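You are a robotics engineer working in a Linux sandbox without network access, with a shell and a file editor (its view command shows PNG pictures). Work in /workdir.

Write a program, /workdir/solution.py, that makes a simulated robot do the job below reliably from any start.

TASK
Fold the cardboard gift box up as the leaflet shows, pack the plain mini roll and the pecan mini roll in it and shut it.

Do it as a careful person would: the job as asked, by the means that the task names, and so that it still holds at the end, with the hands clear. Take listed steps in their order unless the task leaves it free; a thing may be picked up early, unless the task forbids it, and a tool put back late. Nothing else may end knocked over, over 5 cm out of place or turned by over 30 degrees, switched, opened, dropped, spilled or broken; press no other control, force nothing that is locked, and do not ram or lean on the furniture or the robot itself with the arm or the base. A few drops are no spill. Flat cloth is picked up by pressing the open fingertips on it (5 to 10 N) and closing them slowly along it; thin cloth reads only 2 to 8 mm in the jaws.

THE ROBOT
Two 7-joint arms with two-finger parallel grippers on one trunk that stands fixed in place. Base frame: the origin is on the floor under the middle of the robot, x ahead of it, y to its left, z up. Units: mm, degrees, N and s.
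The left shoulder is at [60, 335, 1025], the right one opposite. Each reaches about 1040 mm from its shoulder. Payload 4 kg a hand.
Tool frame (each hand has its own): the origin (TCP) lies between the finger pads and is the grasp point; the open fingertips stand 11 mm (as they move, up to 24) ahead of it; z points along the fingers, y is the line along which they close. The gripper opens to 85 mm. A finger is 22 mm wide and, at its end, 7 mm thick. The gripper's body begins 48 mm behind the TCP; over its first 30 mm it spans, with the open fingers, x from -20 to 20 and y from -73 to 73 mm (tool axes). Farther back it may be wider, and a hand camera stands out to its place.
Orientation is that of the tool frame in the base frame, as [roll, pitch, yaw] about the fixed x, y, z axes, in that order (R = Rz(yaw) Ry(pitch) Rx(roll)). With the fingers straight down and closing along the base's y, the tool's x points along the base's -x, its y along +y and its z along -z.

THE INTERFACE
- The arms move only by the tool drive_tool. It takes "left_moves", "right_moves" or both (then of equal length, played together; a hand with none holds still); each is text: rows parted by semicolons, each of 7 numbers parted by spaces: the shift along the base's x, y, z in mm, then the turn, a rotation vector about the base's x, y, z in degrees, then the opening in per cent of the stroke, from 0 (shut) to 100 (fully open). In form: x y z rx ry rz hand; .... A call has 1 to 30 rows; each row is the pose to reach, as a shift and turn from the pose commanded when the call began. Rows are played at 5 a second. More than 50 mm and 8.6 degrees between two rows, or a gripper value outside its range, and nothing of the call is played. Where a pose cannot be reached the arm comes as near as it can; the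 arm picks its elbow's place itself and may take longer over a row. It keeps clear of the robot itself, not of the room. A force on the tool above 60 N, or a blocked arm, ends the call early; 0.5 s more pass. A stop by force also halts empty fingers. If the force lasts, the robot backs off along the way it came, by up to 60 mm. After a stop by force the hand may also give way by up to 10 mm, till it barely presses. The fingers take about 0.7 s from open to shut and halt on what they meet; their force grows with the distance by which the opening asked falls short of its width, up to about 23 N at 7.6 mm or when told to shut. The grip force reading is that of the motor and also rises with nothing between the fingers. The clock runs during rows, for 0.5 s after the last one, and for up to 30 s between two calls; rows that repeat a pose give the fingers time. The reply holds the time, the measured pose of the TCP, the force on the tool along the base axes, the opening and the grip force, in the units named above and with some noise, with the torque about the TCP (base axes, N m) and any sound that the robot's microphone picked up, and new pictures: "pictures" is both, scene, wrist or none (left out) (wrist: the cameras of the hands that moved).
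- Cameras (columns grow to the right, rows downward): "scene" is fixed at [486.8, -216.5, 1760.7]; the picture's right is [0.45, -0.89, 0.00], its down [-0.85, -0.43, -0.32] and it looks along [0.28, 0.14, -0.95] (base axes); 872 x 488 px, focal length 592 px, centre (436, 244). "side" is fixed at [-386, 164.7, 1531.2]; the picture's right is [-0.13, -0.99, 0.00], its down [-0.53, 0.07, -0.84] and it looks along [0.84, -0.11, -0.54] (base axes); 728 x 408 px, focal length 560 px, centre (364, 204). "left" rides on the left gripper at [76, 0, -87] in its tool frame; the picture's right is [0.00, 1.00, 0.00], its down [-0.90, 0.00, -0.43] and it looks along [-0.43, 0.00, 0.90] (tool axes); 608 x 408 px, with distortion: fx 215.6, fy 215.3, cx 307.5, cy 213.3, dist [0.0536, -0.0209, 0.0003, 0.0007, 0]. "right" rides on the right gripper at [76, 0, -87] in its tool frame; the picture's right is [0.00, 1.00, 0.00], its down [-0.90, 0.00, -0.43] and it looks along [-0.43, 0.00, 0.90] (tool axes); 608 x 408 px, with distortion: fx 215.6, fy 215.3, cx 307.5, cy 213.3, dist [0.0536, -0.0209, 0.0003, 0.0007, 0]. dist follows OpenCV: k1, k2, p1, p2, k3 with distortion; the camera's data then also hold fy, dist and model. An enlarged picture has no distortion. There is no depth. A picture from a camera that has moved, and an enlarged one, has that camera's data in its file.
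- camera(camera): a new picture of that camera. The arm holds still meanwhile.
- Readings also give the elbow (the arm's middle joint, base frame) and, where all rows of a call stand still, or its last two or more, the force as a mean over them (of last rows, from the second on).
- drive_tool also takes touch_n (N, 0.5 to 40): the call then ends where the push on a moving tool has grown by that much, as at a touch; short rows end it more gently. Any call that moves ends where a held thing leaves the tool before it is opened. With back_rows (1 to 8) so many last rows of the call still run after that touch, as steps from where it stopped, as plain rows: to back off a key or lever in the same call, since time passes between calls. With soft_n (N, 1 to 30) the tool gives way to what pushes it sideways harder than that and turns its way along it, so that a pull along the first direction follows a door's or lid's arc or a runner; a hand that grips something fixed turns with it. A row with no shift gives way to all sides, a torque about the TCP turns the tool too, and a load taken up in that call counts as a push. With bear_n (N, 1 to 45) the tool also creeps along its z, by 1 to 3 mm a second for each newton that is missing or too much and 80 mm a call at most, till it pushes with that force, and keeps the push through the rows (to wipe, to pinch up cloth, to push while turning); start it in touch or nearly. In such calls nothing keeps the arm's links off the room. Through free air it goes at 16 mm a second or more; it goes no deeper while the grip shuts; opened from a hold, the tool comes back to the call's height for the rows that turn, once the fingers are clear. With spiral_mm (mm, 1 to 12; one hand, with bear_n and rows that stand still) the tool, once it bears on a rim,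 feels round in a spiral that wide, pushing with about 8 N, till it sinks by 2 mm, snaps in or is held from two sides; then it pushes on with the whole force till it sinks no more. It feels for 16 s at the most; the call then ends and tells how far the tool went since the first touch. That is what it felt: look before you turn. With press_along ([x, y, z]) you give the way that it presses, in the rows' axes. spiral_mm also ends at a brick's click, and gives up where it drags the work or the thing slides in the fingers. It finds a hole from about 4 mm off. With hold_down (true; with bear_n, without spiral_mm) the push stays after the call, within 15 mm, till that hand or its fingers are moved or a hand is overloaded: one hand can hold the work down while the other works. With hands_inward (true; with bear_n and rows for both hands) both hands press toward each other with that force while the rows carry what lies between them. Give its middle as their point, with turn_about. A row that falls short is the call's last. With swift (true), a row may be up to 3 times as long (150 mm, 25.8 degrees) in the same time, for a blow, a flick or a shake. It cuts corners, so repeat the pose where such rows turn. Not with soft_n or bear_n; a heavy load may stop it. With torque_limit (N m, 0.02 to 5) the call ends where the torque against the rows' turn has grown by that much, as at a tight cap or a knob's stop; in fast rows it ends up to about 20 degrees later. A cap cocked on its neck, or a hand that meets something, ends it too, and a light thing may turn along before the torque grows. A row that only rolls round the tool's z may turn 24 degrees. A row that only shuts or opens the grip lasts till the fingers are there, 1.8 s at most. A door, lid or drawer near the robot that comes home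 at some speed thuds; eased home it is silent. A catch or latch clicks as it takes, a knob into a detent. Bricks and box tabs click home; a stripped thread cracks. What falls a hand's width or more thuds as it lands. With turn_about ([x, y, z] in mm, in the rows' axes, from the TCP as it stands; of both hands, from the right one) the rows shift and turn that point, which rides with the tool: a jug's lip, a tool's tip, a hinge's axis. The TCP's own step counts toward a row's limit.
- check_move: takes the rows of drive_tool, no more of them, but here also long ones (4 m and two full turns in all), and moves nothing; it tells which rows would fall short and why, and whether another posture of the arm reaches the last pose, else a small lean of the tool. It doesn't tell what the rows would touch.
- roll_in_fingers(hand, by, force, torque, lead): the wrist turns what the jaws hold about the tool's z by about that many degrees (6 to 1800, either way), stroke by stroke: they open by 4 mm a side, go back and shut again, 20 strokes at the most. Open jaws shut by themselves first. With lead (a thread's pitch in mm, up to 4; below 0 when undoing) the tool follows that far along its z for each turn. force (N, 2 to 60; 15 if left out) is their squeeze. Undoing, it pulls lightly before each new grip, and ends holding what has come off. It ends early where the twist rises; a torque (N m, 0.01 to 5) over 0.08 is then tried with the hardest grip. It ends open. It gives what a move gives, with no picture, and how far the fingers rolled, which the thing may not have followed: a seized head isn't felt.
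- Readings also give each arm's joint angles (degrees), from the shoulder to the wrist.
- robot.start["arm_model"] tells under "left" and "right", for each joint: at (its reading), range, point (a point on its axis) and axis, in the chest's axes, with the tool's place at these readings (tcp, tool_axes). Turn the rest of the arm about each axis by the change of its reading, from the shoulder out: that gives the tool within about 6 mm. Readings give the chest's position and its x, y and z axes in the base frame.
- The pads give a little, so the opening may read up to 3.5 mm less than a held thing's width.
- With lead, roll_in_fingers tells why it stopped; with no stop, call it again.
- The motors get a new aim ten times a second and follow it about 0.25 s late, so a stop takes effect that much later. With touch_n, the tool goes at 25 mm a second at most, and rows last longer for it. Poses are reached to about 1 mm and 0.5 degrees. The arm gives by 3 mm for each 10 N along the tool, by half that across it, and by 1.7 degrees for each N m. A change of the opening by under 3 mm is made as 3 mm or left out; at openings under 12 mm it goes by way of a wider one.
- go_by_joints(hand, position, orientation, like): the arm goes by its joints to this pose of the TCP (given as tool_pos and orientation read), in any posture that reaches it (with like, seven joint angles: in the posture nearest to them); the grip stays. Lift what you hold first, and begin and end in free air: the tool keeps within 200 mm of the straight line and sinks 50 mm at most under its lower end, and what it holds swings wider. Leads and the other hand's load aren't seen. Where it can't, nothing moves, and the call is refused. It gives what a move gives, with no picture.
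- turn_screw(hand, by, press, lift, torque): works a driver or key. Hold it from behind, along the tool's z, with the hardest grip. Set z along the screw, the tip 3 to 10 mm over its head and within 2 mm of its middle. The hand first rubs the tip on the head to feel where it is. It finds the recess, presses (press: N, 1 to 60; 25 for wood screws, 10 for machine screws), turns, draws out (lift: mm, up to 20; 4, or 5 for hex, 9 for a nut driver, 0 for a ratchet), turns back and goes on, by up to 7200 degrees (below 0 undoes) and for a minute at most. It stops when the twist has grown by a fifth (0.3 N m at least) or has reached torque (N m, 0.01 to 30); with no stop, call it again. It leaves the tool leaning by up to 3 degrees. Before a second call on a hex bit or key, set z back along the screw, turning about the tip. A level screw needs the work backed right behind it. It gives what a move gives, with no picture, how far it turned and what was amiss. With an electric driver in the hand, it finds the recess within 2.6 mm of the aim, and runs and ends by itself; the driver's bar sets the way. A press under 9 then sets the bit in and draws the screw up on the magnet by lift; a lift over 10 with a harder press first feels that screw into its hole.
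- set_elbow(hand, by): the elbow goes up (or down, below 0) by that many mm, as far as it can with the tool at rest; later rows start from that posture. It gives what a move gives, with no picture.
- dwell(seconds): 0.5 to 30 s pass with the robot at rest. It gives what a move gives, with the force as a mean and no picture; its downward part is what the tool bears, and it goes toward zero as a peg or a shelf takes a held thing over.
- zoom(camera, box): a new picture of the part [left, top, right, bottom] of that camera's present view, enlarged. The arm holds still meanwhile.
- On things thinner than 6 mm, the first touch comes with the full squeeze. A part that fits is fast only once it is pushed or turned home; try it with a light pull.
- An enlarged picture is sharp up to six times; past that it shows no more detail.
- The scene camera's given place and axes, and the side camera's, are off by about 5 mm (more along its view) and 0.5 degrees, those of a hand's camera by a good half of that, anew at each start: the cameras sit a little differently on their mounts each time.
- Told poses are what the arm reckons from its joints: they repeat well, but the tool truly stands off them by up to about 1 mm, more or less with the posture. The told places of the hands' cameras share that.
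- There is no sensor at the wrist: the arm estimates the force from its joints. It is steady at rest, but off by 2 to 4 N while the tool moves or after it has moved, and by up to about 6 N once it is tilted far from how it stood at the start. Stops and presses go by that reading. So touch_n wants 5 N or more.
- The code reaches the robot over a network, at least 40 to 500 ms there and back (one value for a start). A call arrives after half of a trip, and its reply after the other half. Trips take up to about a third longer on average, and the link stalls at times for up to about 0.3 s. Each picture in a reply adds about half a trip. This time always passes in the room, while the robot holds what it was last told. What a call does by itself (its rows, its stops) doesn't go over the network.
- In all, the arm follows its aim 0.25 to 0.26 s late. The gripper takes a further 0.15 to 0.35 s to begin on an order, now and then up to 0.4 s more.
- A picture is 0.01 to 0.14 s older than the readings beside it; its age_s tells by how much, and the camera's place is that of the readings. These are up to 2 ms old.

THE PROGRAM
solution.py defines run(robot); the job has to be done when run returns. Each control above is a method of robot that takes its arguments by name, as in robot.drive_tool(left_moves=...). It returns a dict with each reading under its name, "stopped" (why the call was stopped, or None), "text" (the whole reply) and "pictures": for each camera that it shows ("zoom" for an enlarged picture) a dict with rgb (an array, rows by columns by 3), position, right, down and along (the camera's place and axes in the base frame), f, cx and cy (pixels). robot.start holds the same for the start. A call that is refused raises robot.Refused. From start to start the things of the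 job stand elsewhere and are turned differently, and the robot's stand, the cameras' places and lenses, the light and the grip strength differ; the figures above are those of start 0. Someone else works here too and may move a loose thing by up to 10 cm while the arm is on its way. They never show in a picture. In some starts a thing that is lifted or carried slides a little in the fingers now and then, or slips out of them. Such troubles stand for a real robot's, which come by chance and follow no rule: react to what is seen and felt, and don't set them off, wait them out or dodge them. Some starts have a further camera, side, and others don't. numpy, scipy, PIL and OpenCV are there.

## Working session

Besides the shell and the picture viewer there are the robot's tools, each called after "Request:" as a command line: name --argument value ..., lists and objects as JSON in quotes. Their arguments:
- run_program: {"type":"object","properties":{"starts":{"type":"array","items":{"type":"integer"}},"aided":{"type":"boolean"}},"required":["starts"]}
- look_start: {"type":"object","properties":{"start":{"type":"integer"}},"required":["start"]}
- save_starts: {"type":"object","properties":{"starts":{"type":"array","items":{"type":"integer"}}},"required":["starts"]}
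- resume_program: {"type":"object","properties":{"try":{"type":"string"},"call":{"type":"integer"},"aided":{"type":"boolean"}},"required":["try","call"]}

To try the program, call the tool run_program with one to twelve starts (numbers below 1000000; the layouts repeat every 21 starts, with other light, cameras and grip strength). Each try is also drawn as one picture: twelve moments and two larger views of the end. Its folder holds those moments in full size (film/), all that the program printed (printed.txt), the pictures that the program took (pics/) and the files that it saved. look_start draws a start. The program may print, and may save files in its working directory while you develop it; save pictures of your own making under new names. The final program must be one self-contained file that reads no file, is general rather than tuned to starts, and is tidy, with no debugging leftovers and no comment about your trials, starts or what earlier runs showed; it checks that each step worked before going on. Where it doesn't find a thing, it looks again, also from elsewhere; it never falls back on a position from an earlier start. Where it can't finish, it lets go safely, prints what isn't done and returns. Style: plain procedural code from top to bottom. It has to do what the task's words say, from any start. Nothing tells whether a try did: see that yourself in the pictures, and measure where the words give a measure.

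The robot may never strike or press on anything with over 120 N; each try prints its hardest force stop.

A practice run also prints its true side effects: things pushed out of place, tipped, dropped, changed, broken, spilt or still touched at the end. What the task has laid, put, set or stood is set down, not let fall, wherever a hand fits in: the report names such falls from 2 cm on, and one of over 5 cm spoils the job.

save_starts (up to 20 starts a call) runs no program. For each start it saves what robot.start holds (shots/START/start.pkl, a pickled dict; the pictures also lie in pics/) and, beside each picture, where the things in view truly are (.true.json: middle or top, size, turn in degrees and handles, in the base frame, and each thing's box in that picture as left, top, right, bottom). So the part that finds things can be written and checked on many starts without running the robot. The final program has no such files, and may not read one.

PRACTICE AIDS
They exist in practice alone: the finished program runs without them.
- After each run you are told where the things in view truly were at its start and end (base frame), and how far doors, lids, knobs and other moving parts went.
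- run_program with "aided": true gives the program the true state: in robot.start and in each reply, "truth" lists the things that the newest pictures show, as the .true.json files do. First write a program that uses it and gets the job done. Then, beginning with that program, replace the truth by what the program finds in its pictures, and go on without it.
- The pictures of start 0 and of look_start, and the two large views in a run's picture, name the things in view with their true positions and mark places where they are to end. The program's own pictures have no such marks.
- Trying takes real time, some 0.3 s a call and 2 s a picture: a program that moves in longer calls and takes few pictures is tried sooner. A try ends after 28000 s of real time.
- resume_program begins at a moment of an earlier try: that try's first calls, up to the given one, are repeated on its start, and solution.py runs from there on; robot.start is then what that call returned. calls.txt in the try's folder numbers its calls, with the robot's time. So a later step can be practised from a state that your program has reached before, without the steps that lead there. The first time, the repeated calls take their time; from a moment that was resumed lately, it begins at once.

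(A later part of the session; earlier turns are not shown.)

```bash
cd /workdir && cat lib/c_room.py
```

```text
# ---------------------------------------------------------------- pictures

def project(view, points):
    """Pixels and depths of points in a view."""
    local = (points - view["position"]) @ view["axes"].T
    depth = np.maximum(local[..., 2:], 1)
    return view["f"] * local[..., :2] / depth + view["centre"], depth[..., 0]


def hull(view, points):
    """The convex outline of points in a view."""
    return cv2.convexHull(np.clip(project(view, points)[0], -4000, 4000).astype(np.float32))[:, 0]


def sample(image, pixels):
    """An image's values at pixels given in rows and columns; 0 outside it."""
    if pixels.size == 0:
        return np.zeros(pixels.shape[:-1])
    return cv2.remap(image, np.clip(pixels, -9, 9999).astype(np.float32), None, cv2.INTER_LINEAR)


def painted(shape, *polygons):
    mask = np.zeros(shape[:2], np.uint8)
    for polygon in polygons:
        cv2.fillPoly(mask, [np.rint(np.asarray(polygon) * 16).astype(np.int32)], 1, shift=4)
    return mask


def covered(weights, *polygons):
    """The sum of an image's values inside polygons."""
    mask = painted(weights.shape, *polygons)
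    return cv2.mean(weights, mask)[0] * cv2.countNonZero(mask)


def corrected(view, error):
    """A view with its camera shifted (mm) and turned (degrees) along its own axes."""
    return {**view, "position": view["position"] + error[:3] @ view["axes"],
            "axes": cv2.Rodrigues(np.radians(error[3:]))[0] @ view["axes"]}


def hidden_by(hand, view):
    """The part of a view that an arm may hide."""
    mask = np.zeros(view["rgb"].shape[:2], np.uint8)
    centres = balls(hand, measured(hand), width(hand), np.array(state["reply"][hand + "_elbow"]))
    for pixel, depth, radius in zip(*project(view, centres[:7 if hand == view["camera"] else None]), RADII * 1.25 + 2):
        stretch = np.hypot(1, np.linalg.norm(pixel - view["centre"]) / view["f"])
        if depth > radius and stretch < 3:
            cv2.circle(mask, tuple(pixel.astype(int).tolist()), int(view["f"] * radius / depth * stretch), 1, -1)
    if hand == view["camera"]:
        light = view["rgb"].max(2)
        mask &= cv2.dilate((light < 0.55 * np.percentile(light, 70)).astype(np.uint8), np.ones((11, 11)))
    if hand in state["loads"]:
        mask |= painted(mask.shape, hull(view, carry(measured(hand) @ state["loads"][hand], SKIN * 1.3)))
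    return mask


def as_view(picture, camera):
    """A picture without distortion, with its colours taken against the table's and the robot masked out."""
    rgb, f, centre = picture["rgb"], picture["f"], np.array([picture["cx"], picture["cy"]])
    clear = np.ones(rgb.shape[:2], np.float32)
    if "dist" in picture:
        lens = np.array([[f, 0, centre[0]], [0, picture["fy"], centre[1]], [0, 0, 1]])
        plain = np.array([[f, 0, centre[0]], [0, f, centre[1]], [0, 0, 1]])
        rgb, clear = (cv2.undistort(image, lens, np.array(picture["dist"]), None, plain) for image in (rgb, clear))
    view = {"camera": camera, "f": f, "centre": centre, "position": np.array(picture["position"]),
            "axes": np.array([picture["right"], picture["down"], picture["along"]]),
            "rgb": cv2.GaussianBlur(rgb.astype(np.float32), (0, 0), 0.8)}
    view = corrected(view, state["lenses"].get(camera, np.zeros(6)))
    view["clear"] = clear * (1 - hidden_by("left", view)) * (1 - hidden_by("right", view))
    red, green, blue = view["rgb"].transpose(2, 0, 1) + 5
    tones = np.dstack([(blue - red) / (blue + red), np.log(red / green), np.log(blue / green)])
    table = tones[(tones[..., 0] > 0.02) & (blue > 45) & (view["clear"] > 0.99)]
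    if len(table) > 4000 or camera not in state["whites"]:
        state["whites"][camera] = np.median(table, 0) if len(table) > 500 else np.float32([0.12, -0.14, 0.1])
    tones -= state["whites"][camera]
    return {**view, "blue": tones[..., 0].copy(), "tint": tones[..., 1:]}


def look(camera):
    return as_view(call("camera", camera=camera)["pictures"][camera], camera)


def refine(score, start, steps, rounds=4):
    """Climb to the best score by ever finer steps."""
    best, moves = (score(start), np.array(start, float)), np.array(list(itertools.product((0, -1, 1), repeat=len(start))))
    for scale in 0.5 ** np.arange(rounds):
        for _ in range(20):
            step = max(((score(place), place) for place in best[1] + moves[1:] * steps * scale), key=lambda s: s[0])
            if step[0] <= best[0]:
                break
            best = step
    return best


# ---------------------------------------------------------------- the room
# Maps of the table's plane have a row for each x and a column for each y.

CELL = 5.0
MAP_CORNER = np.array([0.0, -1200.0])
MAP = np.dstack([*np.mgrid[0:1600:CELL, -1200:1000:CELL], np.full((320, 440), TABLE)])
LEAFLET = np.array([(x, y, z) for y in (-210, 210) for x, z in ((-97, 0), (0, 265), (97, 0))], float)
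ROLL = np.array([125.0, 42.0, 38.0])
ROLL_CORE = np.array([(x, 0, 0) for x in (-42, 0, 42)], float)


def cells(points):
    """Columns and rows of points on a map."""
    return ((points[..., :2] - MAP_CORNER) / CELL)[..., ::-1]


def look_up(name, points):
    """The values of one of the room's maps under points."""
    columns, rows = np.moveaxis(np.rint(cells(points)).astype(int), -1, 0)
    return state[name][np.clip(rows, 0, MAP.shape[0] - 1), np.clip(columns, 0, MAP.shape[1] - 1)]


def distance_to(mask):
    return CELL * np.minimum(cv2.distanceTransform((mask == 0).astype(np.uint8), cv2.DIST_L2, 5), sum(mask.shape))


def opened(mask, size):
    return cv2.morphologyEx(mask.astype(np.uint8), cv2.MORPH_OPEN, np.ones((size, size), np.uint8)) > 0


def from_above(view):
    """Where a view shows the table's plane, and how blue it is there."""
    pixels = project(view, MAP)[0]
    steep = view["position"][2] - TABLE > 0.42 * np.linalg.norm(MAP - view["position"], axis=2)
    return (sample(view["clear"], pixels) > 0.99) & steep, sample(view["blue"], pixels)


def onto_table(view, rays):
    """Where rays from a camera meet the table's plane."""
    drop = np.maximum(-rays[..., 2:], 0.05 * np.linalg.norm(rays, axis=-1, keepdims=True))
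    return view["position"] + rays * (view["position"][2] - TABLE) / drop


def shadow(view, corners):
    """The part of the map that something with these corners hides from a view."""
    return cv2.convexHull(cells(onto_table(view, corners - view["position"])).astype(np.float32))[:, 0]


def find_blank(bare, card):
    """The flat blank's pose, and how well its shape fits there (1 at best)."""
    best, size = (-np.inf, None), 121
    for yaw in range(0, 360, 4):
        shape = painted((size, size), *[carry(turn(Z, yaw), outline(name, {}))[:, 1::-1] / CELL + size // 2
                                        for name in PANELS]).astype(np.float32)
        rim = cv2.dilate(shape, np.ones((7, 7))) - shape
        score = (cv2.filter2D(card - 3 * bare, -1, shape, borderType=cv2.BORDER_CONSTANT)
                 + cv2.filter2D(bare - card, -1, 2 * rim, borderType=cv2.BORDER_CONSTANT)) / (shape + 2 * rim).sum()
        cell = np.unravel_index(score.argmax(), score.shape)
        best = max(best, (score[cell], flat_pose(*MAP[cell][:2], yaw)), key=lambda fit: fit[0])
    return best


def find_leaflet(views, bares, pales):
    """The place (x, y, yaw) of the standing leaflet whose outline best covers the pale part of the table in each view."""
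    weights = [pale - 2.0 * bare for bare, pale in zip(bares, pales)]

    def score(place):
        return sum(covered(weight, shadow(view, carry(flat_pose(*place), LEAFLET))) for view, weight in zip(views, weights))

    if "leaflet" in state:
        value, place = refine(score, state["leaflet"], (16, 16, 4), 2)
        return place if value > score(state["leaflet"]) + 150 else state["leaflet"]
    always = opened(sum(pales) * (sum(bares) == 0), 9)
    if not always.any():
        return None
    middle = MAP[np.unravel_index(distance_to(~always).argmax(), always.shape)][:2]
    starts = [(*(middle + (x, y)), yaw) for x in (-100, 0, 100) for y in (-100, 0, 100) for yaw in range(0, 180, 15)]
    return max((refine(score, start, (32, 32, 8)) for start in sorted(starts, key=score)[-3:]), key=lambda fit: fit[0])[1]


def map_things(views):
    """Note what stands on the table besides the carton, as far as some views show it."""
    seens, bares, pales = [], [], []
    for view in views:
        seen, blue = from_above(view)
        carton = painted(MAP.shape, *[shadow(view, carry(state["box"], outline(name, state["folds"]))) for name in PANELS])
        bares.append(opened(seen & (blue > -0.06), 3) & (state["inside"] > 0))
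        seens.append(seen & (distance_to(carton) >= 18) | bares[-1])
        pales.append(1.0 * (seens[-1] & (abs(blue + 0.22) < 0.12) & (state["inside"] > 15)))
    place = find_leaflet(views, bares, pales)
    if place is None:
        return False
    state["leaflet"], leaflet = place, flat_pose(*place)
    for half, top in ((97, 66), (73, 132), (49, 198), (25, 265)):
        state["blocks"]["leaflet", top] = (leaflet, np.array([-half, -210, 0]), np.array([half, 210, top]))
    under = painted(MAP.shape, *[cells(carry(state["box"], outline(name, state["folds"]))) for name in PANELS
                                 if outline(name, state["folds"])[:, 2].max() < 10])
    state["taken"] = np.where(np.any(seens, 0), ~np.any(bares, 0), state["taken"] & (distance_to(under) >= 18))
    state["free"] = distance_to(opened(state["taken"] & (state["inside"] > 15), 4) | (MAP[..., 0] < 120)
                                | painted(MAP.shape, cells(carry(leaflet, LEAFLET[[0, 2, 5, 3]]))))
    return True


def map_room(views):
    """Find the table, the walls, the blank and the leaflet."""
    seens, blues = zip(*map(from_above, views))
    bare = np.any([opened(seen & (blue > -0.06), 3) for seen, blue in zip(seens, blues)], 0)
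    _, labels, stats, _ = cv2.connectedComponentsWithStats(cv2.dilate(bare.astype(np.uint8), np.ones((5, 5))))
    bare &= stats[labels, cv2.CC_STAT_AREA] > 800
    card = np.any([seen & (abs(blue + 0.28) < 0.075) for seen, blue in zip(seens, blues)], 0) & ~bare
    fit, box = find_blank(bare.astype(np.float32), card.astype(np.float32))
    if fit < 0.5:
        return False
    rim = cv2.convexHull(MAP[bare][:, :2].astype(np.float32))[:, 0]
    table = painted(MAP.shape, cells(rim)) > 0
    state.update(box=box, inside=distance_to(~table) - distance_to(table), taken=table, blocks=dict(MAST))
    state.pop("leaflet", None)
    corners = np.c_[cv2.boxPoints(cv2.minAreaRect(rim)), [TABLE] * 4]
    for k, (first, second) in enumerate(zip(corners, np.roll(corners, 1, 0))):
        outward = unit(first + second - 2 * corners.mean(0))
        if all(outward @ (first - shoulder) > 120 for shoulder in SHOULDER.values()):
            state["blocks"]["wall", k] = (aim(first, outward, Z), np.array([-3000, -3000, 0]), np.full(3, 3000))
    return map_things(views)
```

```bash
cd /workdir && cat lib/d_sight.py
```

```text
# ---------------------------------------------------------------- looking closely

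# The line of sight, in the tool frame, about which a hand's camera sees most past the fingers.
SIGHT = aim((76, 0, -87), (-0.22, 0, 1), Y)


def look_at(point, distance, hands=HANDS, unlike=(), wide=None):
    """View a point with a hand's camera, held otherwise than for some earlier views and with its width one way."""
    options = []
    for hand, lean, spin in itertools.product(hands, (0, 15, 30, 45), range(0, 360, 30)):
        pose = (shift(*point) @ turn(np.cross(Z, SHOULDER[hand] - point), lean) @ turn(Z, spin)
                @ aim((0, 0, distance), -Z, Y) @ np.linalg.inv(SIGHT))
        cost = strain(hand, [pose], STROKE, obstacles()) + lean / 25
        cost += np.linalg.norm((pose - state["aim"][hand])[:3, 3]) / 600
        cost += 0 if wide is None else 1.5 * (1 - abs(pose[:3, 1] @ wide))
        cost += sum(4 * max(0, 0.3 + view["axes"][0] @ pose[:3, 1]) for view in unlike)
        options.append((cost, hand, pose))
    for _, hand, pose in sorted(options, key=lambda option: option[0])[:4]:
        try:
            travel(hand, pose, STROKE)
            return look(hand)
        except Trouble:
            continue
    raise Trouble("no camera gets a view of the work")


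def hulls(view, box, folds):
    """The outline of each panel in a view."""
    return [hull(view, carry(box @ panel_pose(name, folds), [(x, y, z) for x, y in PANELS[name][3] for z in (0, CARD)]))
            for name in PANELS]


def evidence(view):
    """For each pixel: up to 1 where it shows card in front of open table, and down to -1 where it shows the table."""
    if "evidence" not in view:
        rows, columns = np.indices(view["clear"].shape)
        spots = onto_table(view, np.dstack([*((np.dstack([columns, rows]) - view["centre"]) / view["f"]).transpose(2, 0, 1),
                                            np.ones(rows.shape)]) @ view["axes"])
        ground = (look_up("inside", spots) > 8) & (look_up("free", spots) > 12)
        ground &= painted(ground.shape, hull(view, carry(flat_pose(*state["leaflet"]), LEAFLET * 1.1))) == 0
        card = np.clip((-0.13 - view["blue"]) / 0.06, -1, 1) * (view["clear"] > 0.99)
        view["evidence"] = np.where(card < 0, card, card * (view["blue"] > -0.45) * ground).astype(np.float32)
    return view["evidence"]


def grain(view):
    """About how many millimetres of the table a pixel spans."""
    return (view["position"][2] - TABLE) / view["f"]


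def overlap(views, box, folds):
    """How much card less how much table, in square centimetres, the carton's silhouette covers in some views."""
    return sum(covered(evidence(view), *hulls(view, box, folds)) * (grain(view) / 10) ** 2 for view in views)


NEIGHBOURS = np.mgrid[-1:2, -1:2, -1:2].reshape(3, -1).T


def displaced(views, box):
    """Whether some views are explained clearly better by a carton that stands a little aside."""
    scores = [overlap(views, flat_pose(*place), state["folds"]) for place in place_of(box) + NEIGHBOURS * (12, 12, 4)]
    return max(scores) > overlap(views, box, state["folds"]) + 5


def seek_carton(views):
    """The pose, some way round the last one, in which the carton's silhouette best covers the card in some views."""
    def score(place):
        return overlap(views, flat_pose(*place), state["folds"])

    starts = place_of(state["box"]) + np.mgrid[-120:121:40, -120:121:40, -40:41:20].reshape(3, -1).T
    return flat_pose(*max((refine(score, start, (16, 16, 6)) for start in sorted(starts, key=score)[-2:]),
                          key=lambda fit: fit[0])[1])


def merit(views, box, folds):
    """How well some views are explained by a carton, less how far its folds are from those expected."""
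    return overlap(views, box, folds) - sum(abs(angle - fold(name)) for name, angle in folds.items()) / 40


def scan_folds(views, box):
    """The folds that best explain some views, trying each group of free panels at all angles."""
    groups = [("back wall", "lid"), ("flap",), ("left wing",), ("right wing",), ("front wall", "inner wall")]
    tray = [("wall top", "inner wall")] + [(name,) for name in TRAY if "side" in name or "ear" in name]
    folds = state["folds"]
    for group in groups + tray:
        if group in tray and locked(folds):
            break
        options = [{**folds, **dict(zip(group, angles))} for angles in itertools.product(range(0, 101, 10), repeat=len(group))]
        best = max(options, key=lambda option: merit(views, box, option))
        if merit(views, box, best) > merit(views, box, folds) + 1.5:
            folds = best
    return folds


def beyond(polygon, pixels):
    """How far pixels lie outside a convex outline."""
    sides = np.roll(polygon, -1, 0) - polygon
    normals = sides[:, ::-1] * (1, -1) / (np.linalg.norm(sides, axis=1, keepdims=True) + 1e-9)
    return (pixels @ normals.T - (polygon * normals).sum(1)).max(1)


def edge_points(name):
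    """Points along a panel's edges on both its faces, and the way each edge runs."""
    corners, points, runs = np.array(PANELS[name][3], float), [], []
    for first, second in zip(corners, np.roll(corners, 1, 0)):
        count = max(1, int(np.linalg.norm(second - first) / 5))
        for part, z in itertools.product((np.arange(count) + 0.5) / count, (0, CARD)):
            points.append((*(first + part * (second - first)), z))
            runs.append((*unit(second - first), 0))
    return np.array(points), np.array(runs)


EDGES = {name: edge_points(name) for name in PANELS}
EDGE_OWNERS = np.concatenate([[k] * len(EDGES[name][0]) for k, name in enumerate(PANELS)])


def edges_at(box, folds, onward=0):
    return np.concatenate([carry(box @ panel_pose(name, folds), points + onward * runs)
                           for name, (points, runs) in EDGES.items()])


def silhouette(view, box, folds):
    """The edge points on the carton's silhouette in a view: their numbers, pixels and outward normals."""
    (pixels, depths), ahead = project(view, edges_at(box, folds)), project(view, edges_at(box, folds, 1))[0]
    outlines = hulls(view, box, folds)
    normals = (ahead - pixels)[:, ::-1] * (1, -1) / (np.linalg.norm(ahead - pixels, axis=1, keepdims=True) + 1e-9)
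    middles = np.array([polygon.mean(0) for polygon in outlines])[EDGE_OWNERS]
    normals *= np.sign(((pixels - middles) * normals).sum(1, keepdims=True))
    clearance = np.min([beyond(polygon, pixels + gap * normals) - gap for polygon in outlines for gap in (1, 4)], 0)
    chosen = np.flatnonzero((clearance > -0.4) & (depths > 40) & (sample(view["clear"], pixels[None])[0] > 0.99))
    return chosen, pixels[chosen], normals[chosen]


def match_edges(view, box, folds, reach):
    """The silhouette's points near which card meets table: their numbers, that pixel, and their normals."""
    chosen, pixels, normals = silhouette(view, box, folds)
    if not len(chosen):
        return chosen, pixels, normals
    offsets = np.arange(-reach - 3, reach + 3.1, 0.5)
    lines = pixels[:, None] + offsets[:, None] * normals[:, None]
    blue, clear = sample(view["blue"], lines), sample(view["clear"], lines) > 0.99
    level = np.clip(np.percentile(blue, 20), -0.45, -0.2) / 2
    table, card = (np.cumsum(clear & side, 1) for side in (blue > level, blue <= level))
    steps = (table[:, 12:] - table[:, 6:-6] == 6) & (card[:, 6:-6] - card[:, :-12] == 6)
    nearest = np.where(steps, abs(offsets[6:-6]), np.inf).argmin(1)
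    found, good = pixels + (offsets[6:-6][nearest, None] + 0.25) * normals, steps.any(1)
    return chosen[good], found[good], normals[good]


def agreement(view, box, folds):
    """The share of the silhouette that a view bears out, of the part about which it tells anything."""
    _, pixels, normals = silhouette(view, box, folds)
    gap = max(3.5, 3 / grain(view))
    inner, outer = sample(evidence(view), np.array([pixels - gap * normals, pixels + gap * normals]))
    right, wrong = (outer < -0.5) & (inner > 0), (inner < -0.5) | (outer > 0.5)
    return right.sum() / (right.sum() + wrong.sum() + 3)


def fit_carton(views, box, folds, doubts, slack=20, cameras=()):
    """Fit the carton's silhouette to views: its pose, the folds that are in doubt by so many degrees, and the
    errors of some cameras."""
    start = np.r_[place_of(box), [folds.get(name, 0) for name in doubts], [0] * 6 * len(cameras)]
    spread = np.r_[slack, slack, slack / 3, list(doubts.values()), [3, 3, 4, 0.35, 0.35, 0.35] * len(cameras)]

    def unpack(values):
        errors = dict(zip(cameras, values[3 + len(doubts):].reshape(-1, 6)))
        return (flat_pose(*values[:3]), {**folds, **dict(zip(doubts, values[3:]))},
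                [corrected(view, errors[view["camera"]]) for view in views] if cameras else views, errors)

    def misses(values, matches):
        box, folds, views, _ = unpack(values)
        points = edges_at(box, folds)
        return np.concatenate([((project(view, points[chosen])[0] - found) * normals).sum(1)
                               for view, (chosen, found, normals) in zip(views, matches)])

    values = start
    for reach in (14, 10, 7, 5, 4, 3):
        now = unpack(values)
        matches = [match_edges(view, *now[:2], reach) for view in now[2]]
        for _ in range(2):
            errors = misses(values, matches)
            slopes = np.column_stack([(misses(values + step, matches) - errors) * 100 for step in np.eye(len(start)) / 100])
            weighted = slopes.T / (1 + (4 * errors / reach) ** 2) / 9
            values = values - np.linalg.solve(weighted @ slopes + np.diag(spread ** -2.0),
                                              weighted @ errors + (values - start) / spread ** 2)
    return unpack(values)


def doubts(folds, degrees):
    """How far each fold may be off; those of a locked tray, and those not yet made, hardly at all."""
    return {name: degrees if abs(folds.get(name, 0)) > 8 and not (locked(folds) and name in TRAY) else 1
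            for name in PANELS if name != "base"}


def recognise(scene, close):
    """Work out from two views how the carton stands and is folded. Tells whether they bear that out."""
    views, boxes, fits = [scene, close], [state["box"]], []
    if displaced(views, state["box"]):
        boxes += list(seek_carton(views) @ np.array([shift(y=y) for y in (0, -30, 30)]))
    for box in boxes:
        box = fit_carton([close], box, state["folds"], doubts(state["folds"], 4), slack=4)[0]
        folds = scan_folds(views, box)
        fits.append(fit_carton([close], box, folds, doubts(folds, 8))[:2])
    box, folds = max(fits, key=lambda fit: merit(views, *fit))
    sure = agreement(close, box, folds) > 0.8
    state.update(box=box, folds=folds if sure else state["folds"])
    return sure


# ---------------------------------------------------------------- finding the rolls
# A roll's frame lies at its middle, with x along it.

# Each roll's paper band: its tint and half its width.
BANDS = {"plain": ((0.25, -0.29), 16), "pecan": ((0.0, -0.62), 14)}
BOARD = 8.0
SKIN_X, SKIN_ANGLE = (part.ravel() for part in np.meshgrid(np.arange(-61, 62, 2), np.radians(np.arange(0, 360, 10))))
SKIN_NORMALS = np.c_[0 * SKIN_X, np.cos(SKIN_ANGLE), np.sin(SKIN_ANGLE)]
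SKIN = SKIN_NORMALS * ROLL / 2 + np.outer(SKIN_X, X)


def roll_marks(view, name):
    """For each pixel, from -1 to 1: how like a roll's band (with its white print) it is, and how like its cake.

    The cake's pale underside, which has the colour of the board, counts a little.
    """
    if name not in view:
        like = {kind: np.clip((0.22 - np.linalg.norm(view["tint"] - tint, axis=2)) / 0.08, -1, 1)
                for kind, (tint, _) in BANDS.items()}
        band = np.maximum(like[name], np.minimum(like["plain"], 0))
        cake = np.interp(view["tint"] @ (1, -1), (0.6, 0.82, 1.2, 1.5), (-1, 0.3, 0.3, 1))
        view[name] = [(mark * (view["clear"] > 0.99)).astype(np.float32) for mark in (band, cake)]
    return view[name]


def roll_match(view, name, roll):
    """How well a roll's band and its cake, each 1 at best, are seen where a pose puts them."""
    points = carry(roll, SKIN)
    rays = view["position"] - points
    facing = np.maximum((SKIN_NORMALS @ roll[:3, :3].T * rays).sum(1) / np.linalg.norm(rays, axis=1), 0)
    pixels, banded = project(view, points)[0][None], abs(SKIN_X) < BANDS[name][1]
    return np.array([np.average(sample(mark, pixels)[0], weights=facing * part + 1e-9)
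                     for mark, part in zip(roll_marks(view, name), (banded, ~banded))])


def fit_roll(view, name, roll, height):
    """The pose, near a given one and so high over the table, that best fits a roll in a view."""
    def posed(place):
        return shift(z=height + ROLL[2] / 2) @ flat_pose(*place)

    return posed(refine(lambda place: roll_match(view, name, posed(place)).sum(), place_of(roll), (4, 4, 4))[1])


def spot_roll(view, name):
    """The pose of a roll that a view shows anywhere on the table, or None."""
    band, cake = (cv2.blur(sample(mark, project(view, MAP + ROLL[2] * Z)[0]), (3, 3)) for mark in roll_marks(view, name))
    spots = MAP[(band > 0) & (distance_to(cake > 0.2) < 30) & (state["inside"] > 0)][:1500]
    if not len(spots):
        return None
    poses = np.concatenate([flat_pose(*spots[:, :2].T, yaw) for yaw in range(0, 180, 10)])
    middle, *ends = (sample(mark, cells(carry(poses, [(x, y, 0) for x in places for y in (-9, 0, 9)]))).mean(1)
                     for mark, places in ((band, (-6, 6)), (cake, (-50, -38, -26)), (cake, (26, 38, 50))))
    roll = fit_roll(view, name, poses[np.argmax(middle + np.min(ends, 0) + np.mean(ends, 0))], BOARD)
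    beside = carry(roll, [(x, y, -ROLL[2] / 2) for x in range(-50, 51, 10) for y in (-27, 27)])
    if in_tray(roll):
        roll = fit_roll(view, name, roll, CARD)
    elif np.mean(sample(view["blue"], project(view, beside)[0][None]) < -0.2) < 0.75:
        roll = fit_roll(view, name, roll, 0)
    around = carry(roll, [(x, y, 0) for x in (-75, -50, -25, 0, 25, 50, 75) for y in ((-12, 12) if abs(x) > 60 else (-32, 32))])
    alone = np.mean(sample(evidence(view), project(view, around)[0][None]) < -0.5) > 0.4
    return roll if (roll_match(view, name, roll) > (0.35, -0.1 if alone or in_tray(roll) else 0.3)).all() else None


def in_tray(roll):
    """Whether a roll lies with both its ends inside the carton's walls."""
    ends = carry(np.linalg.inv(state["box"]) @ roll, [(-ROLL[0] / 2, 0, 0), (ROLL[0] / 2, 0, 0)])
    return bool((abs(ends[:, :2]) < (84, 50)).all())


def note_roll(name, roll):
    """Remember where a roll lies: in the carton, or where the hands and the carton have to keep off it."""
    state["blocks"].pop(name, None)
    state["packed"].pop(name, None)
    if in_tray(roll):
        state["packed"][name] = np.linalg.inv(state["box"]) @ roll
    else:
        state["blocks"][name] = (roll, -ROLL / 2, ROLL / 2)
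        corners = carry(roll, ROLL / 2 * [(-1, -1, 0), (-1, 1, 0), (1, 1, 0), (1, -1, 0)])
        state["free"] = np.minimum(state["free"], distance_to(painted(MAP.shape, cells(corners))))


def map_rolls(views):
    """Note each roll as the first of some views that shows it has it."""
    for name in BANDS:
        for view in views:
            roll = spot_roll(view, name)
            if roll is not None:
                note_roll(name, roll)
                break


# ---------------------------------------------------------------- keeping track

def table_views():
    """Views of the table, one after another: from the fixed cameras, and then from the hands."""
    let_go()
    for camera in sorted(set(state["robot"].start["pictures"]) - set(HANDS)):
        yield look(camera)
    for x, y in itertools.product((500, 800), (-150, 200, -500)):
        with suppress(Trouble):
            yield look_at(np.array([x, y, TABLE]), 450)


def calibrate():
    """Learn from views of the flat blank how the cameras really sit. Tells whether the views agree."""
    views = []
    for hand in HANDS:
        own = []
        for distance in (340, 250, 180):
            with suppress(Trouble):
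                own.append(look_at(carry(state["box"], (0, 45, 0)), distance, [hand], own))
        park(hand)
        views += own
    state["box"] = seek_carton(views)
    box, _, views, errors = fit_carton([*views, look("scene")], state["box"], {}, {}, cameras=(*HANDS, "scene"))
    if min(agreement(view, box, {}) for view in views) < 0.75:
        return False
    state.update(box=box, lenses=errors)
    return True


def survey():
    """Map the room, and set the cameras right."""
    map_room([as_view(picture, camera) for camera, picture in state["robot"].start["pictures"].items()])
    for _ in range(3):
        views = []
        for view in table_views():
            views.append(view)
            if map_room(views):
                map_rolls(views)
                if calibrate():
                    return
                break
    raise Trouble("the flat blank is not to be found")


def inspect():
    """With the hands off it, find out how the carton stands and is folded, and where the other things are."""
    closes = []
    for _ in range(4):
        let_go()
        scene = look("scene")
        box = seek_carton([scene]) if displaced([scene], state["box"]) else state["box"]
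        rim = rim_points(state["folds"], 30)
        closes.append(look_at(carry(box, (rim.min(0) + rim.max(0)) / 2), 300, unlike=closes[-1:], wide=box[:3, 1]))
        if recognise(scene, closes[-1]):
            map_things([scene])
            map_rolls([closes[-1], scene] if locked(state["folds"]) else [scene])
            return
    raise Trouble("the carton is not to be recognised")


def glance(hand):
    """Correct the carton's pose by a hand's camera, and make sure that it has not been moved."""
    views = [look(hand), look("scene")]
    box = fit_carton(views[:1], state["box"], state["folds"], doubts(state["folds"], 3), slack=4)[0]
    if displaced(views, box):
        raise Trouble("the carton is not where it was")
    state["box"] = box


def find_roll(name):
    """Look for a roll from afar and then from close by."""
    for view in table_views():
        roll = spot_roll(view, name)
        if roll is not None:
            roll = spot_roll(look_at(roll[:3, 3], 230), name)
        if roll is not None:
            note_roll(name, roll)
            return roll
    raise Trouble("the %s roll is not to be found" % name)


def check_roll(name, roll, hand):
    """A roll's pose as the hand over it sees it, if it has not been moved."""
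    view = look(hand)
    seen = fit_roll(view, name, roll, roll[2, 3] - TABLE - ROLL[2] / 2)
    if (roll_match(view, name, seen) < (0.3, -0.1)).any() or np.linalg.norm(place_of(np.linalg.inv(roll) @ seen)) > 14:
        raise Trouble("the %s roll is not where it was" % name)
    return seen
```

```bash
cd /workdir && cat lib/e_plan.py
```

```text
# ---------------------------------------------------------------- who does what, and where
# A stroke is a list of (pose in the box frame, opening); a way of doing a step is a list of strokes.

def rim_points(folds, spacing):
    """Points along the edges of all the panels."""
    points = []
    for name in PANELS:
        corners = outline(name, folds)
        points += [np.linspace(a, b, 1 + int(np.linalg.norm(b - a) / spacing), endpoint=False)
                   for a, b in zip(corners, np.roll(corners, 1, 0))]
    return np.concatenate(points)


def above(pose, height):
    """The same pose with its fingertips at least at a height over the table."""
    return shift(z=max(0, height - carry(pose, (0, 0, tip(0)))[2])) @ pose


def hover(pose):
    return above(pose, carton_top() + 35)


def holds(points, *stages):
    """Poses (box frame) in which a shut fingertip presses on one of the points and clears the card, as it is folded
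    now or at each of some stages."""
    card = cKDTree(np.concatenate([rim_points({**state["folds"], **stage}, 6) for stage in stages or [{}]]))
    found = []
    for point, azimuth, lean, roll in itertools.product(points, range(0, 360, 30), (30, 45), (0, 180)):
        pose = (shift(*point) @ turn(Z, azimuth) @ turn(Y, lean) @ aim((-PAD / 2, 0, tip(0)), -Z, Y)
                @ turn(Z, roll))
        if (card.query(carry(pose, HAND_BALLS[2:, :3]))[0] - HAND_BALLS[2:, 3]).min() > 2:
            found.append([pose])
    return found


def both_rolls(ways):
    """Each way as it is, and with the hand rolled half round."""
    return [[[(pose @ roll, opening) for pose, opening in stroke] for stroke in way]
            for way in ways for roll in (np.eye(4), HALF_TURN)]


def leaning(way, degrees):
    """A way with the hand leaning along the box's x, about its fingertips."""
    return [[(turn(Y, degrees, carry(pose, (0, 0, tip(opening)))) @ pose, opening) for pose, opening in stroke]
            for stroke in way]


def sketch(way):
    """A few poses, with their openings, that stand for a whole way."""
    steps = [(hover(way[0][0][0]), way[0][0][1])]
    for stroke in way:
        steps += [stroke[k] for k in np.unique(np.linspace(0, len(stroke) - 1, 2 + len(stroke) // 6).astype(int))]
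    return [np.array(part) for part in zip(*steps, (hover(steps[-1][0]), steps[-1][1]))]


def footing(boxes, ground, folds):
    """What it costs for the carton to stand at each pose: off other things, with the ground points on the table."""
    free = look_up("free", carry(boxes, rim_points(folds, 30))).min(-1)
    inside = look_up("inside", carry(boxes, [(x, y, 0) for x, y in ground + PANELS["base"][3]])).min(-1)
    return shortfall((free - 2) / 25) + shortfall((inside + 5) / 20)


def placings():
    """The carton's pose and others that it could be given, with a first guess of what getting there costs."""
    x, y, yaw = place_of(state["box"])
    if handles():
        grid = np.mgrid[250:875:25, -550:575:25, 0:360:15]
    else:
        grid = np.mgrid[x - 210:x + 211:15, y - 210:y + 211:15, yaw:yaw + 0.5]
    places = np.vstack([(x, y, yaw), grid.reshape(3, -1).T])
    costs = (2 if handles() else 4) + np.hypot(places[:, 0] - x, places[:, 1] - y) / 300 + abs(wrapped(places[:, 2] - yaw)) / 150
    costs[0] = 0
    return flat_pose(*places.T), costs


def crowding(hand, runs, poses, openings, count=None):
    """What it costs for the other arm to be at each of its runs of poses while a hand is at its own."""
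    gaps = arm_gap(balls(OTHER[hand], runs)[..., :count, :], balls(hand, poses, openings)[..., :count, :])
    return shortfall((gaps - 8) / 50)


def best_help(hand, box, runs, beside, first):
    """The cost and the run of poses with which the other hand best helps a hand that is at some poses."""
    costs = strain(OTHER[hand], box @ runs)
    good = costs < IMPOSSIBLE
    if good.any():
        costs[good] += crowding(hand, box @ runs[good, first:], box @ beside[0], beside[1])
    return costs.min(), runs[costs.argmin(), 1:]


def choose(ways, presses, then, ground, hands):
    """The cheapest plan: where the carton stands and how it gets there, who works, which way, and who helps how."""
    boxes, costs = placings()
    costs += footing(boxes, ground, state["folds"])
    boxes, costs = boxes[costs < IMPOSSIBLE], costs[costs < IMPOSSIBLE]
    sketches, helps, options = [sketch(way) for way in ways], [[] for _ in ways], []
    for k, way in enumerate(ways):
        floor = 0
        for runs, beside, first in [(presses, sketches[k], 1)] * bool(presses) + [
                (runs, way[stroke][-1], 0) for runs, stroke in then]:
            runs = np.array([[hover(run[0]), *run] for run in runs])
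            tight = crowding("left", runs[:, first:], *beside, len(HAND_BALLS))
            helps[k].append((runs[tight < IMPOSSIBLE], beside, first))
            floor += tight.min()
        for hand in hands:
            bounds = costs + floor + joint_strain(hand, boxes[:, None] @ sketches[k][0])
            options += [(bounds[n], n, hand, k) for n in np.flatnonzero(bounds < IMPOSSIBLE)]
    best, slides = {"cost": IMPOSSIBLE + 4}, {}
    for bound, n, hand, k in sorted(options)[:8000]:
        if bound >= best["cost"] - 0.5:
            break
        parts, chosen = [costs[n], strain(hand, boxes[n] @ sketches[k][0], sketches[k][1])], []
        for task in helps[k]:
            if max(parts) < IMPOSSIBLE and sum(parts) < best["cost"]:
                cost, run = best_help(hand, boxes[n], *task)
                parts.append(cost)
                chosen.append(run)
        if max(parts) < IMPOSSIBLE and sum(parts) < best["cost"]:
            if n not in slides:
                slides[n] = (0, None) if np.allclose(boxes[n], state["box"]) else best_slide(boxes[n])
            if slides[n][0] < IMPOSSIBLE and sum(parts) + slides[n][0] < best["cost"]:
                best = {"cost": sum(parts) + slides[n][0], "slide": slides[n][1], "hand": hand, "way": ways[k],
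                        "runs": chosen, "box": boxes[n], "parts": parts}
    if "hand" not in best:
        raise Trouble("there is no place where the hands can do this")
    return best


# ---------------------------------------------------------------- moving the carton

def pinch_at(point, across):
    """Fingers down, with their tips at a point and closing along a direction."""
    return aim(point, -Z, across) @ shift(z=-tip(0))


def handles():
    """Poses (box frame) in which a hand can hold a side wall."""
    return [turn(X, lean, np.array([0, 0, 26.0])) @ pinch_at((84 * s, 0, 26), X) @ turn(Z, roll)
            for side, s in SIDES.items() if fold(side + " side") > 75
            for lean in (0, 25, -25) for roll in (0, 180)]


def best_slide(goal):
    """The cost and the (hand, grasp, poses of the carton) of the best way to slide the carton to a pose."""
    start = place_of(state["box"])
    spin = wrapped(yaw_of(goal) - start[2])
    grasps = np.array(handles() or [turn(Z, roll) @ aim((0, 20, CARD + tip(STROKE)), -Z, Y) for roll in range(0, 360, 60)])
    rim = rim_points(state["folds"], 20)
    least = min(10, look_up("free", carry(np.array([state["box"], goal]), rim)).min() - 3)
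    spots = sorted(start[:2] + np.mgrid[-240:241:60, -240:241:60].reshape(2, -1).T,
                   key=lambda spot: np.linalg.norm(spot - start[:2]) + np.linalg.norm(spot - goal[:2, 3]))
    best = (IMPOSSIBLE, None)
    for spot, angle in itertools.product([None, *spots], (spin, spin - 360 * np.sign(spin))):
        end = np.array([*goal[:2, 3], start[2] + angle])
        stops = [start, end] if spot is None else [start, np.r_[spot, start[2]], np.r_[spot, end[2]], end]
        places = np.concatenate([np.linspace(a, b, 2 + int(np.linalg.norm((b - a) / (25, 25, 6))))[1:]
                                 for a, b in zip(stops, stops[1:])])
        boxes = flat_pose(*np.vstack([start, places]).T)
        cost = len(places) / 100
        if cost > best[0] - 0.5 or look_up("inside", carry(boxes, [(0, 30, 0)])).min() < 25 \
                or look_up("free", carry(boxes, rim)).min() < least:
            continue
        for hand in HANDS:
            costs = cost + strain(hand, boxes[np.linspace(0, len(places), 8).astype(int)] @ grasps[:, None], 30)
            if costs.min() < best[0]:
                best = (costs.min(), (hand, grasps[costs.argmin()], boxes))
    return best


def slide(hand, grasp, boxes):
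    """Slide the carton over the table, by a wall or, while it has none, under two fingertips."""
    walled, opening = bool(handles()), 18 if locked(state["folds"]) else 38
    park(OTHER[hand])
    arrive(hand, grasp, opening if walled else STROKE)
    work(hand, shift(z=6) @ grasp, grasp)
    if walled:
        pinch(hand, "the wall")
    move(hand, *boxes @ shift(z=1.5 if walled else -5) @ grasp, step=30 if walled else 12)
    state["box"] = boxes[-1]
    if walled:
        work(hand, grasp)
        grip(hand, opening)
    inspect()


# ---------------------------------------------------------------- working on the carton

def work(hand, *poses, **options):
    """Move a hand through poses given in the box frame."""
    move(hand, *[state["box"] @ pose for pose in poses], **options)


def play(hand, *strokes):
    for stroke in strokes:
        work(hand, *[pose for pose, _ in stroke], opening=[opening for _, opening in stroke])
        say('stroke', hand)


def pinch(hand, what):
    """Shut the fingers, and make sure that there is card between them."""
    grip(hand, 0)
    if width(hand) < 1.2:
        raise Trouble("the fingers missed " + what)


def arrive(hand, pose, opening):
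    """Bring a hand over a pose in the box frame, and look again at where the carton is."""
    travel(hand, state["box"] @ hover(pose), opening)
    state["busy"].add(hand)
    glance(hand)
    work(hand, hover(pose))


def press_on(hand, pose, newtons):
    """Hold the carton down with a fingertip. Tells whether it has found a footing."""
    arrive(hand, pose, 0)
    work(hand, shift(z=6) @ pose)
    unloaded, spot = force(hand)[2], measured(hand)[:2, 3]
    work(hand, shift(z=-newtons / 4) @ pose, step=5)
    for _ in range(4):
        lack = newtons - (force(hand)[2] - unloaded)
        if lack < 4:
            break
        nudge(hand, (*np.clip(spot - measured(hand)[:2, 3], -3, 3), -min(lack / 2, 6)), step=3)
    state["holder"] = hand
    return force(hand)[2] - unloaded > 8


def arrange(ways, presses=(), then=(), ground=(), hands=HANDS):
    """Plan a step, and put the carton where it can be done."""
    for _ in range(5):
        plan = choose(ways, presses, then, list(ground), hands)
        print('PLAN %.1f' % plan['cost'], np.array(plan['parts']), plan['hand'], plan['box'][:2, 3].round(), round(float(yaw_of(plan['box']))), 'slide' * (plan['slide'] is not None))
        if plan["slide"] is None:
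            return plan
        slide(*plan["slide"])
    raise Trouble("the carton does not go where it is needed")


def prepare(ways, presses=(), newtons=0, ground=(), then=()):
    """Arrange a step, set the holding hand down and bring the working one up.

    Each of then is a choice of runs for the other hand, and the stroke after which it makes one of them.
    """
    plan = arrange(both_rolls(ways), presses, then, ground)
    hand, way = plan["hand"], plan["way"]
    park(hand if presses else OTHER[hand])
    if presses:
        press_on(OTHER[hand], plan["runs"][0][0], newtons)
    arrive(hand, *way[0][0])
    return hand, way, *plan["runs"][1:]


def withdraw(hand):
    """Raise a hand until its fingertips are over the carton's top, and park it."""
    lack = TABLE + carton_top() + 25 - carry(state["aim"][hand], (0, 0, tip(0)))[2]
    if lack > 0 and hand in state["busy"]:
        with suppress(Trouble):
            nudge(hand, lack * Z)
    state["busy"].discard(hand)
    if hand == state["holder"]:
        state["holder"] = None
    park(hand)


def let_go():
    """Take both hands off the carton, the holding one last."""
    for hand in sorted(HANDS, key=lambda hand: (hand not in state["busy"], hand == state["holder"])):
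        withdraw(hand)
```

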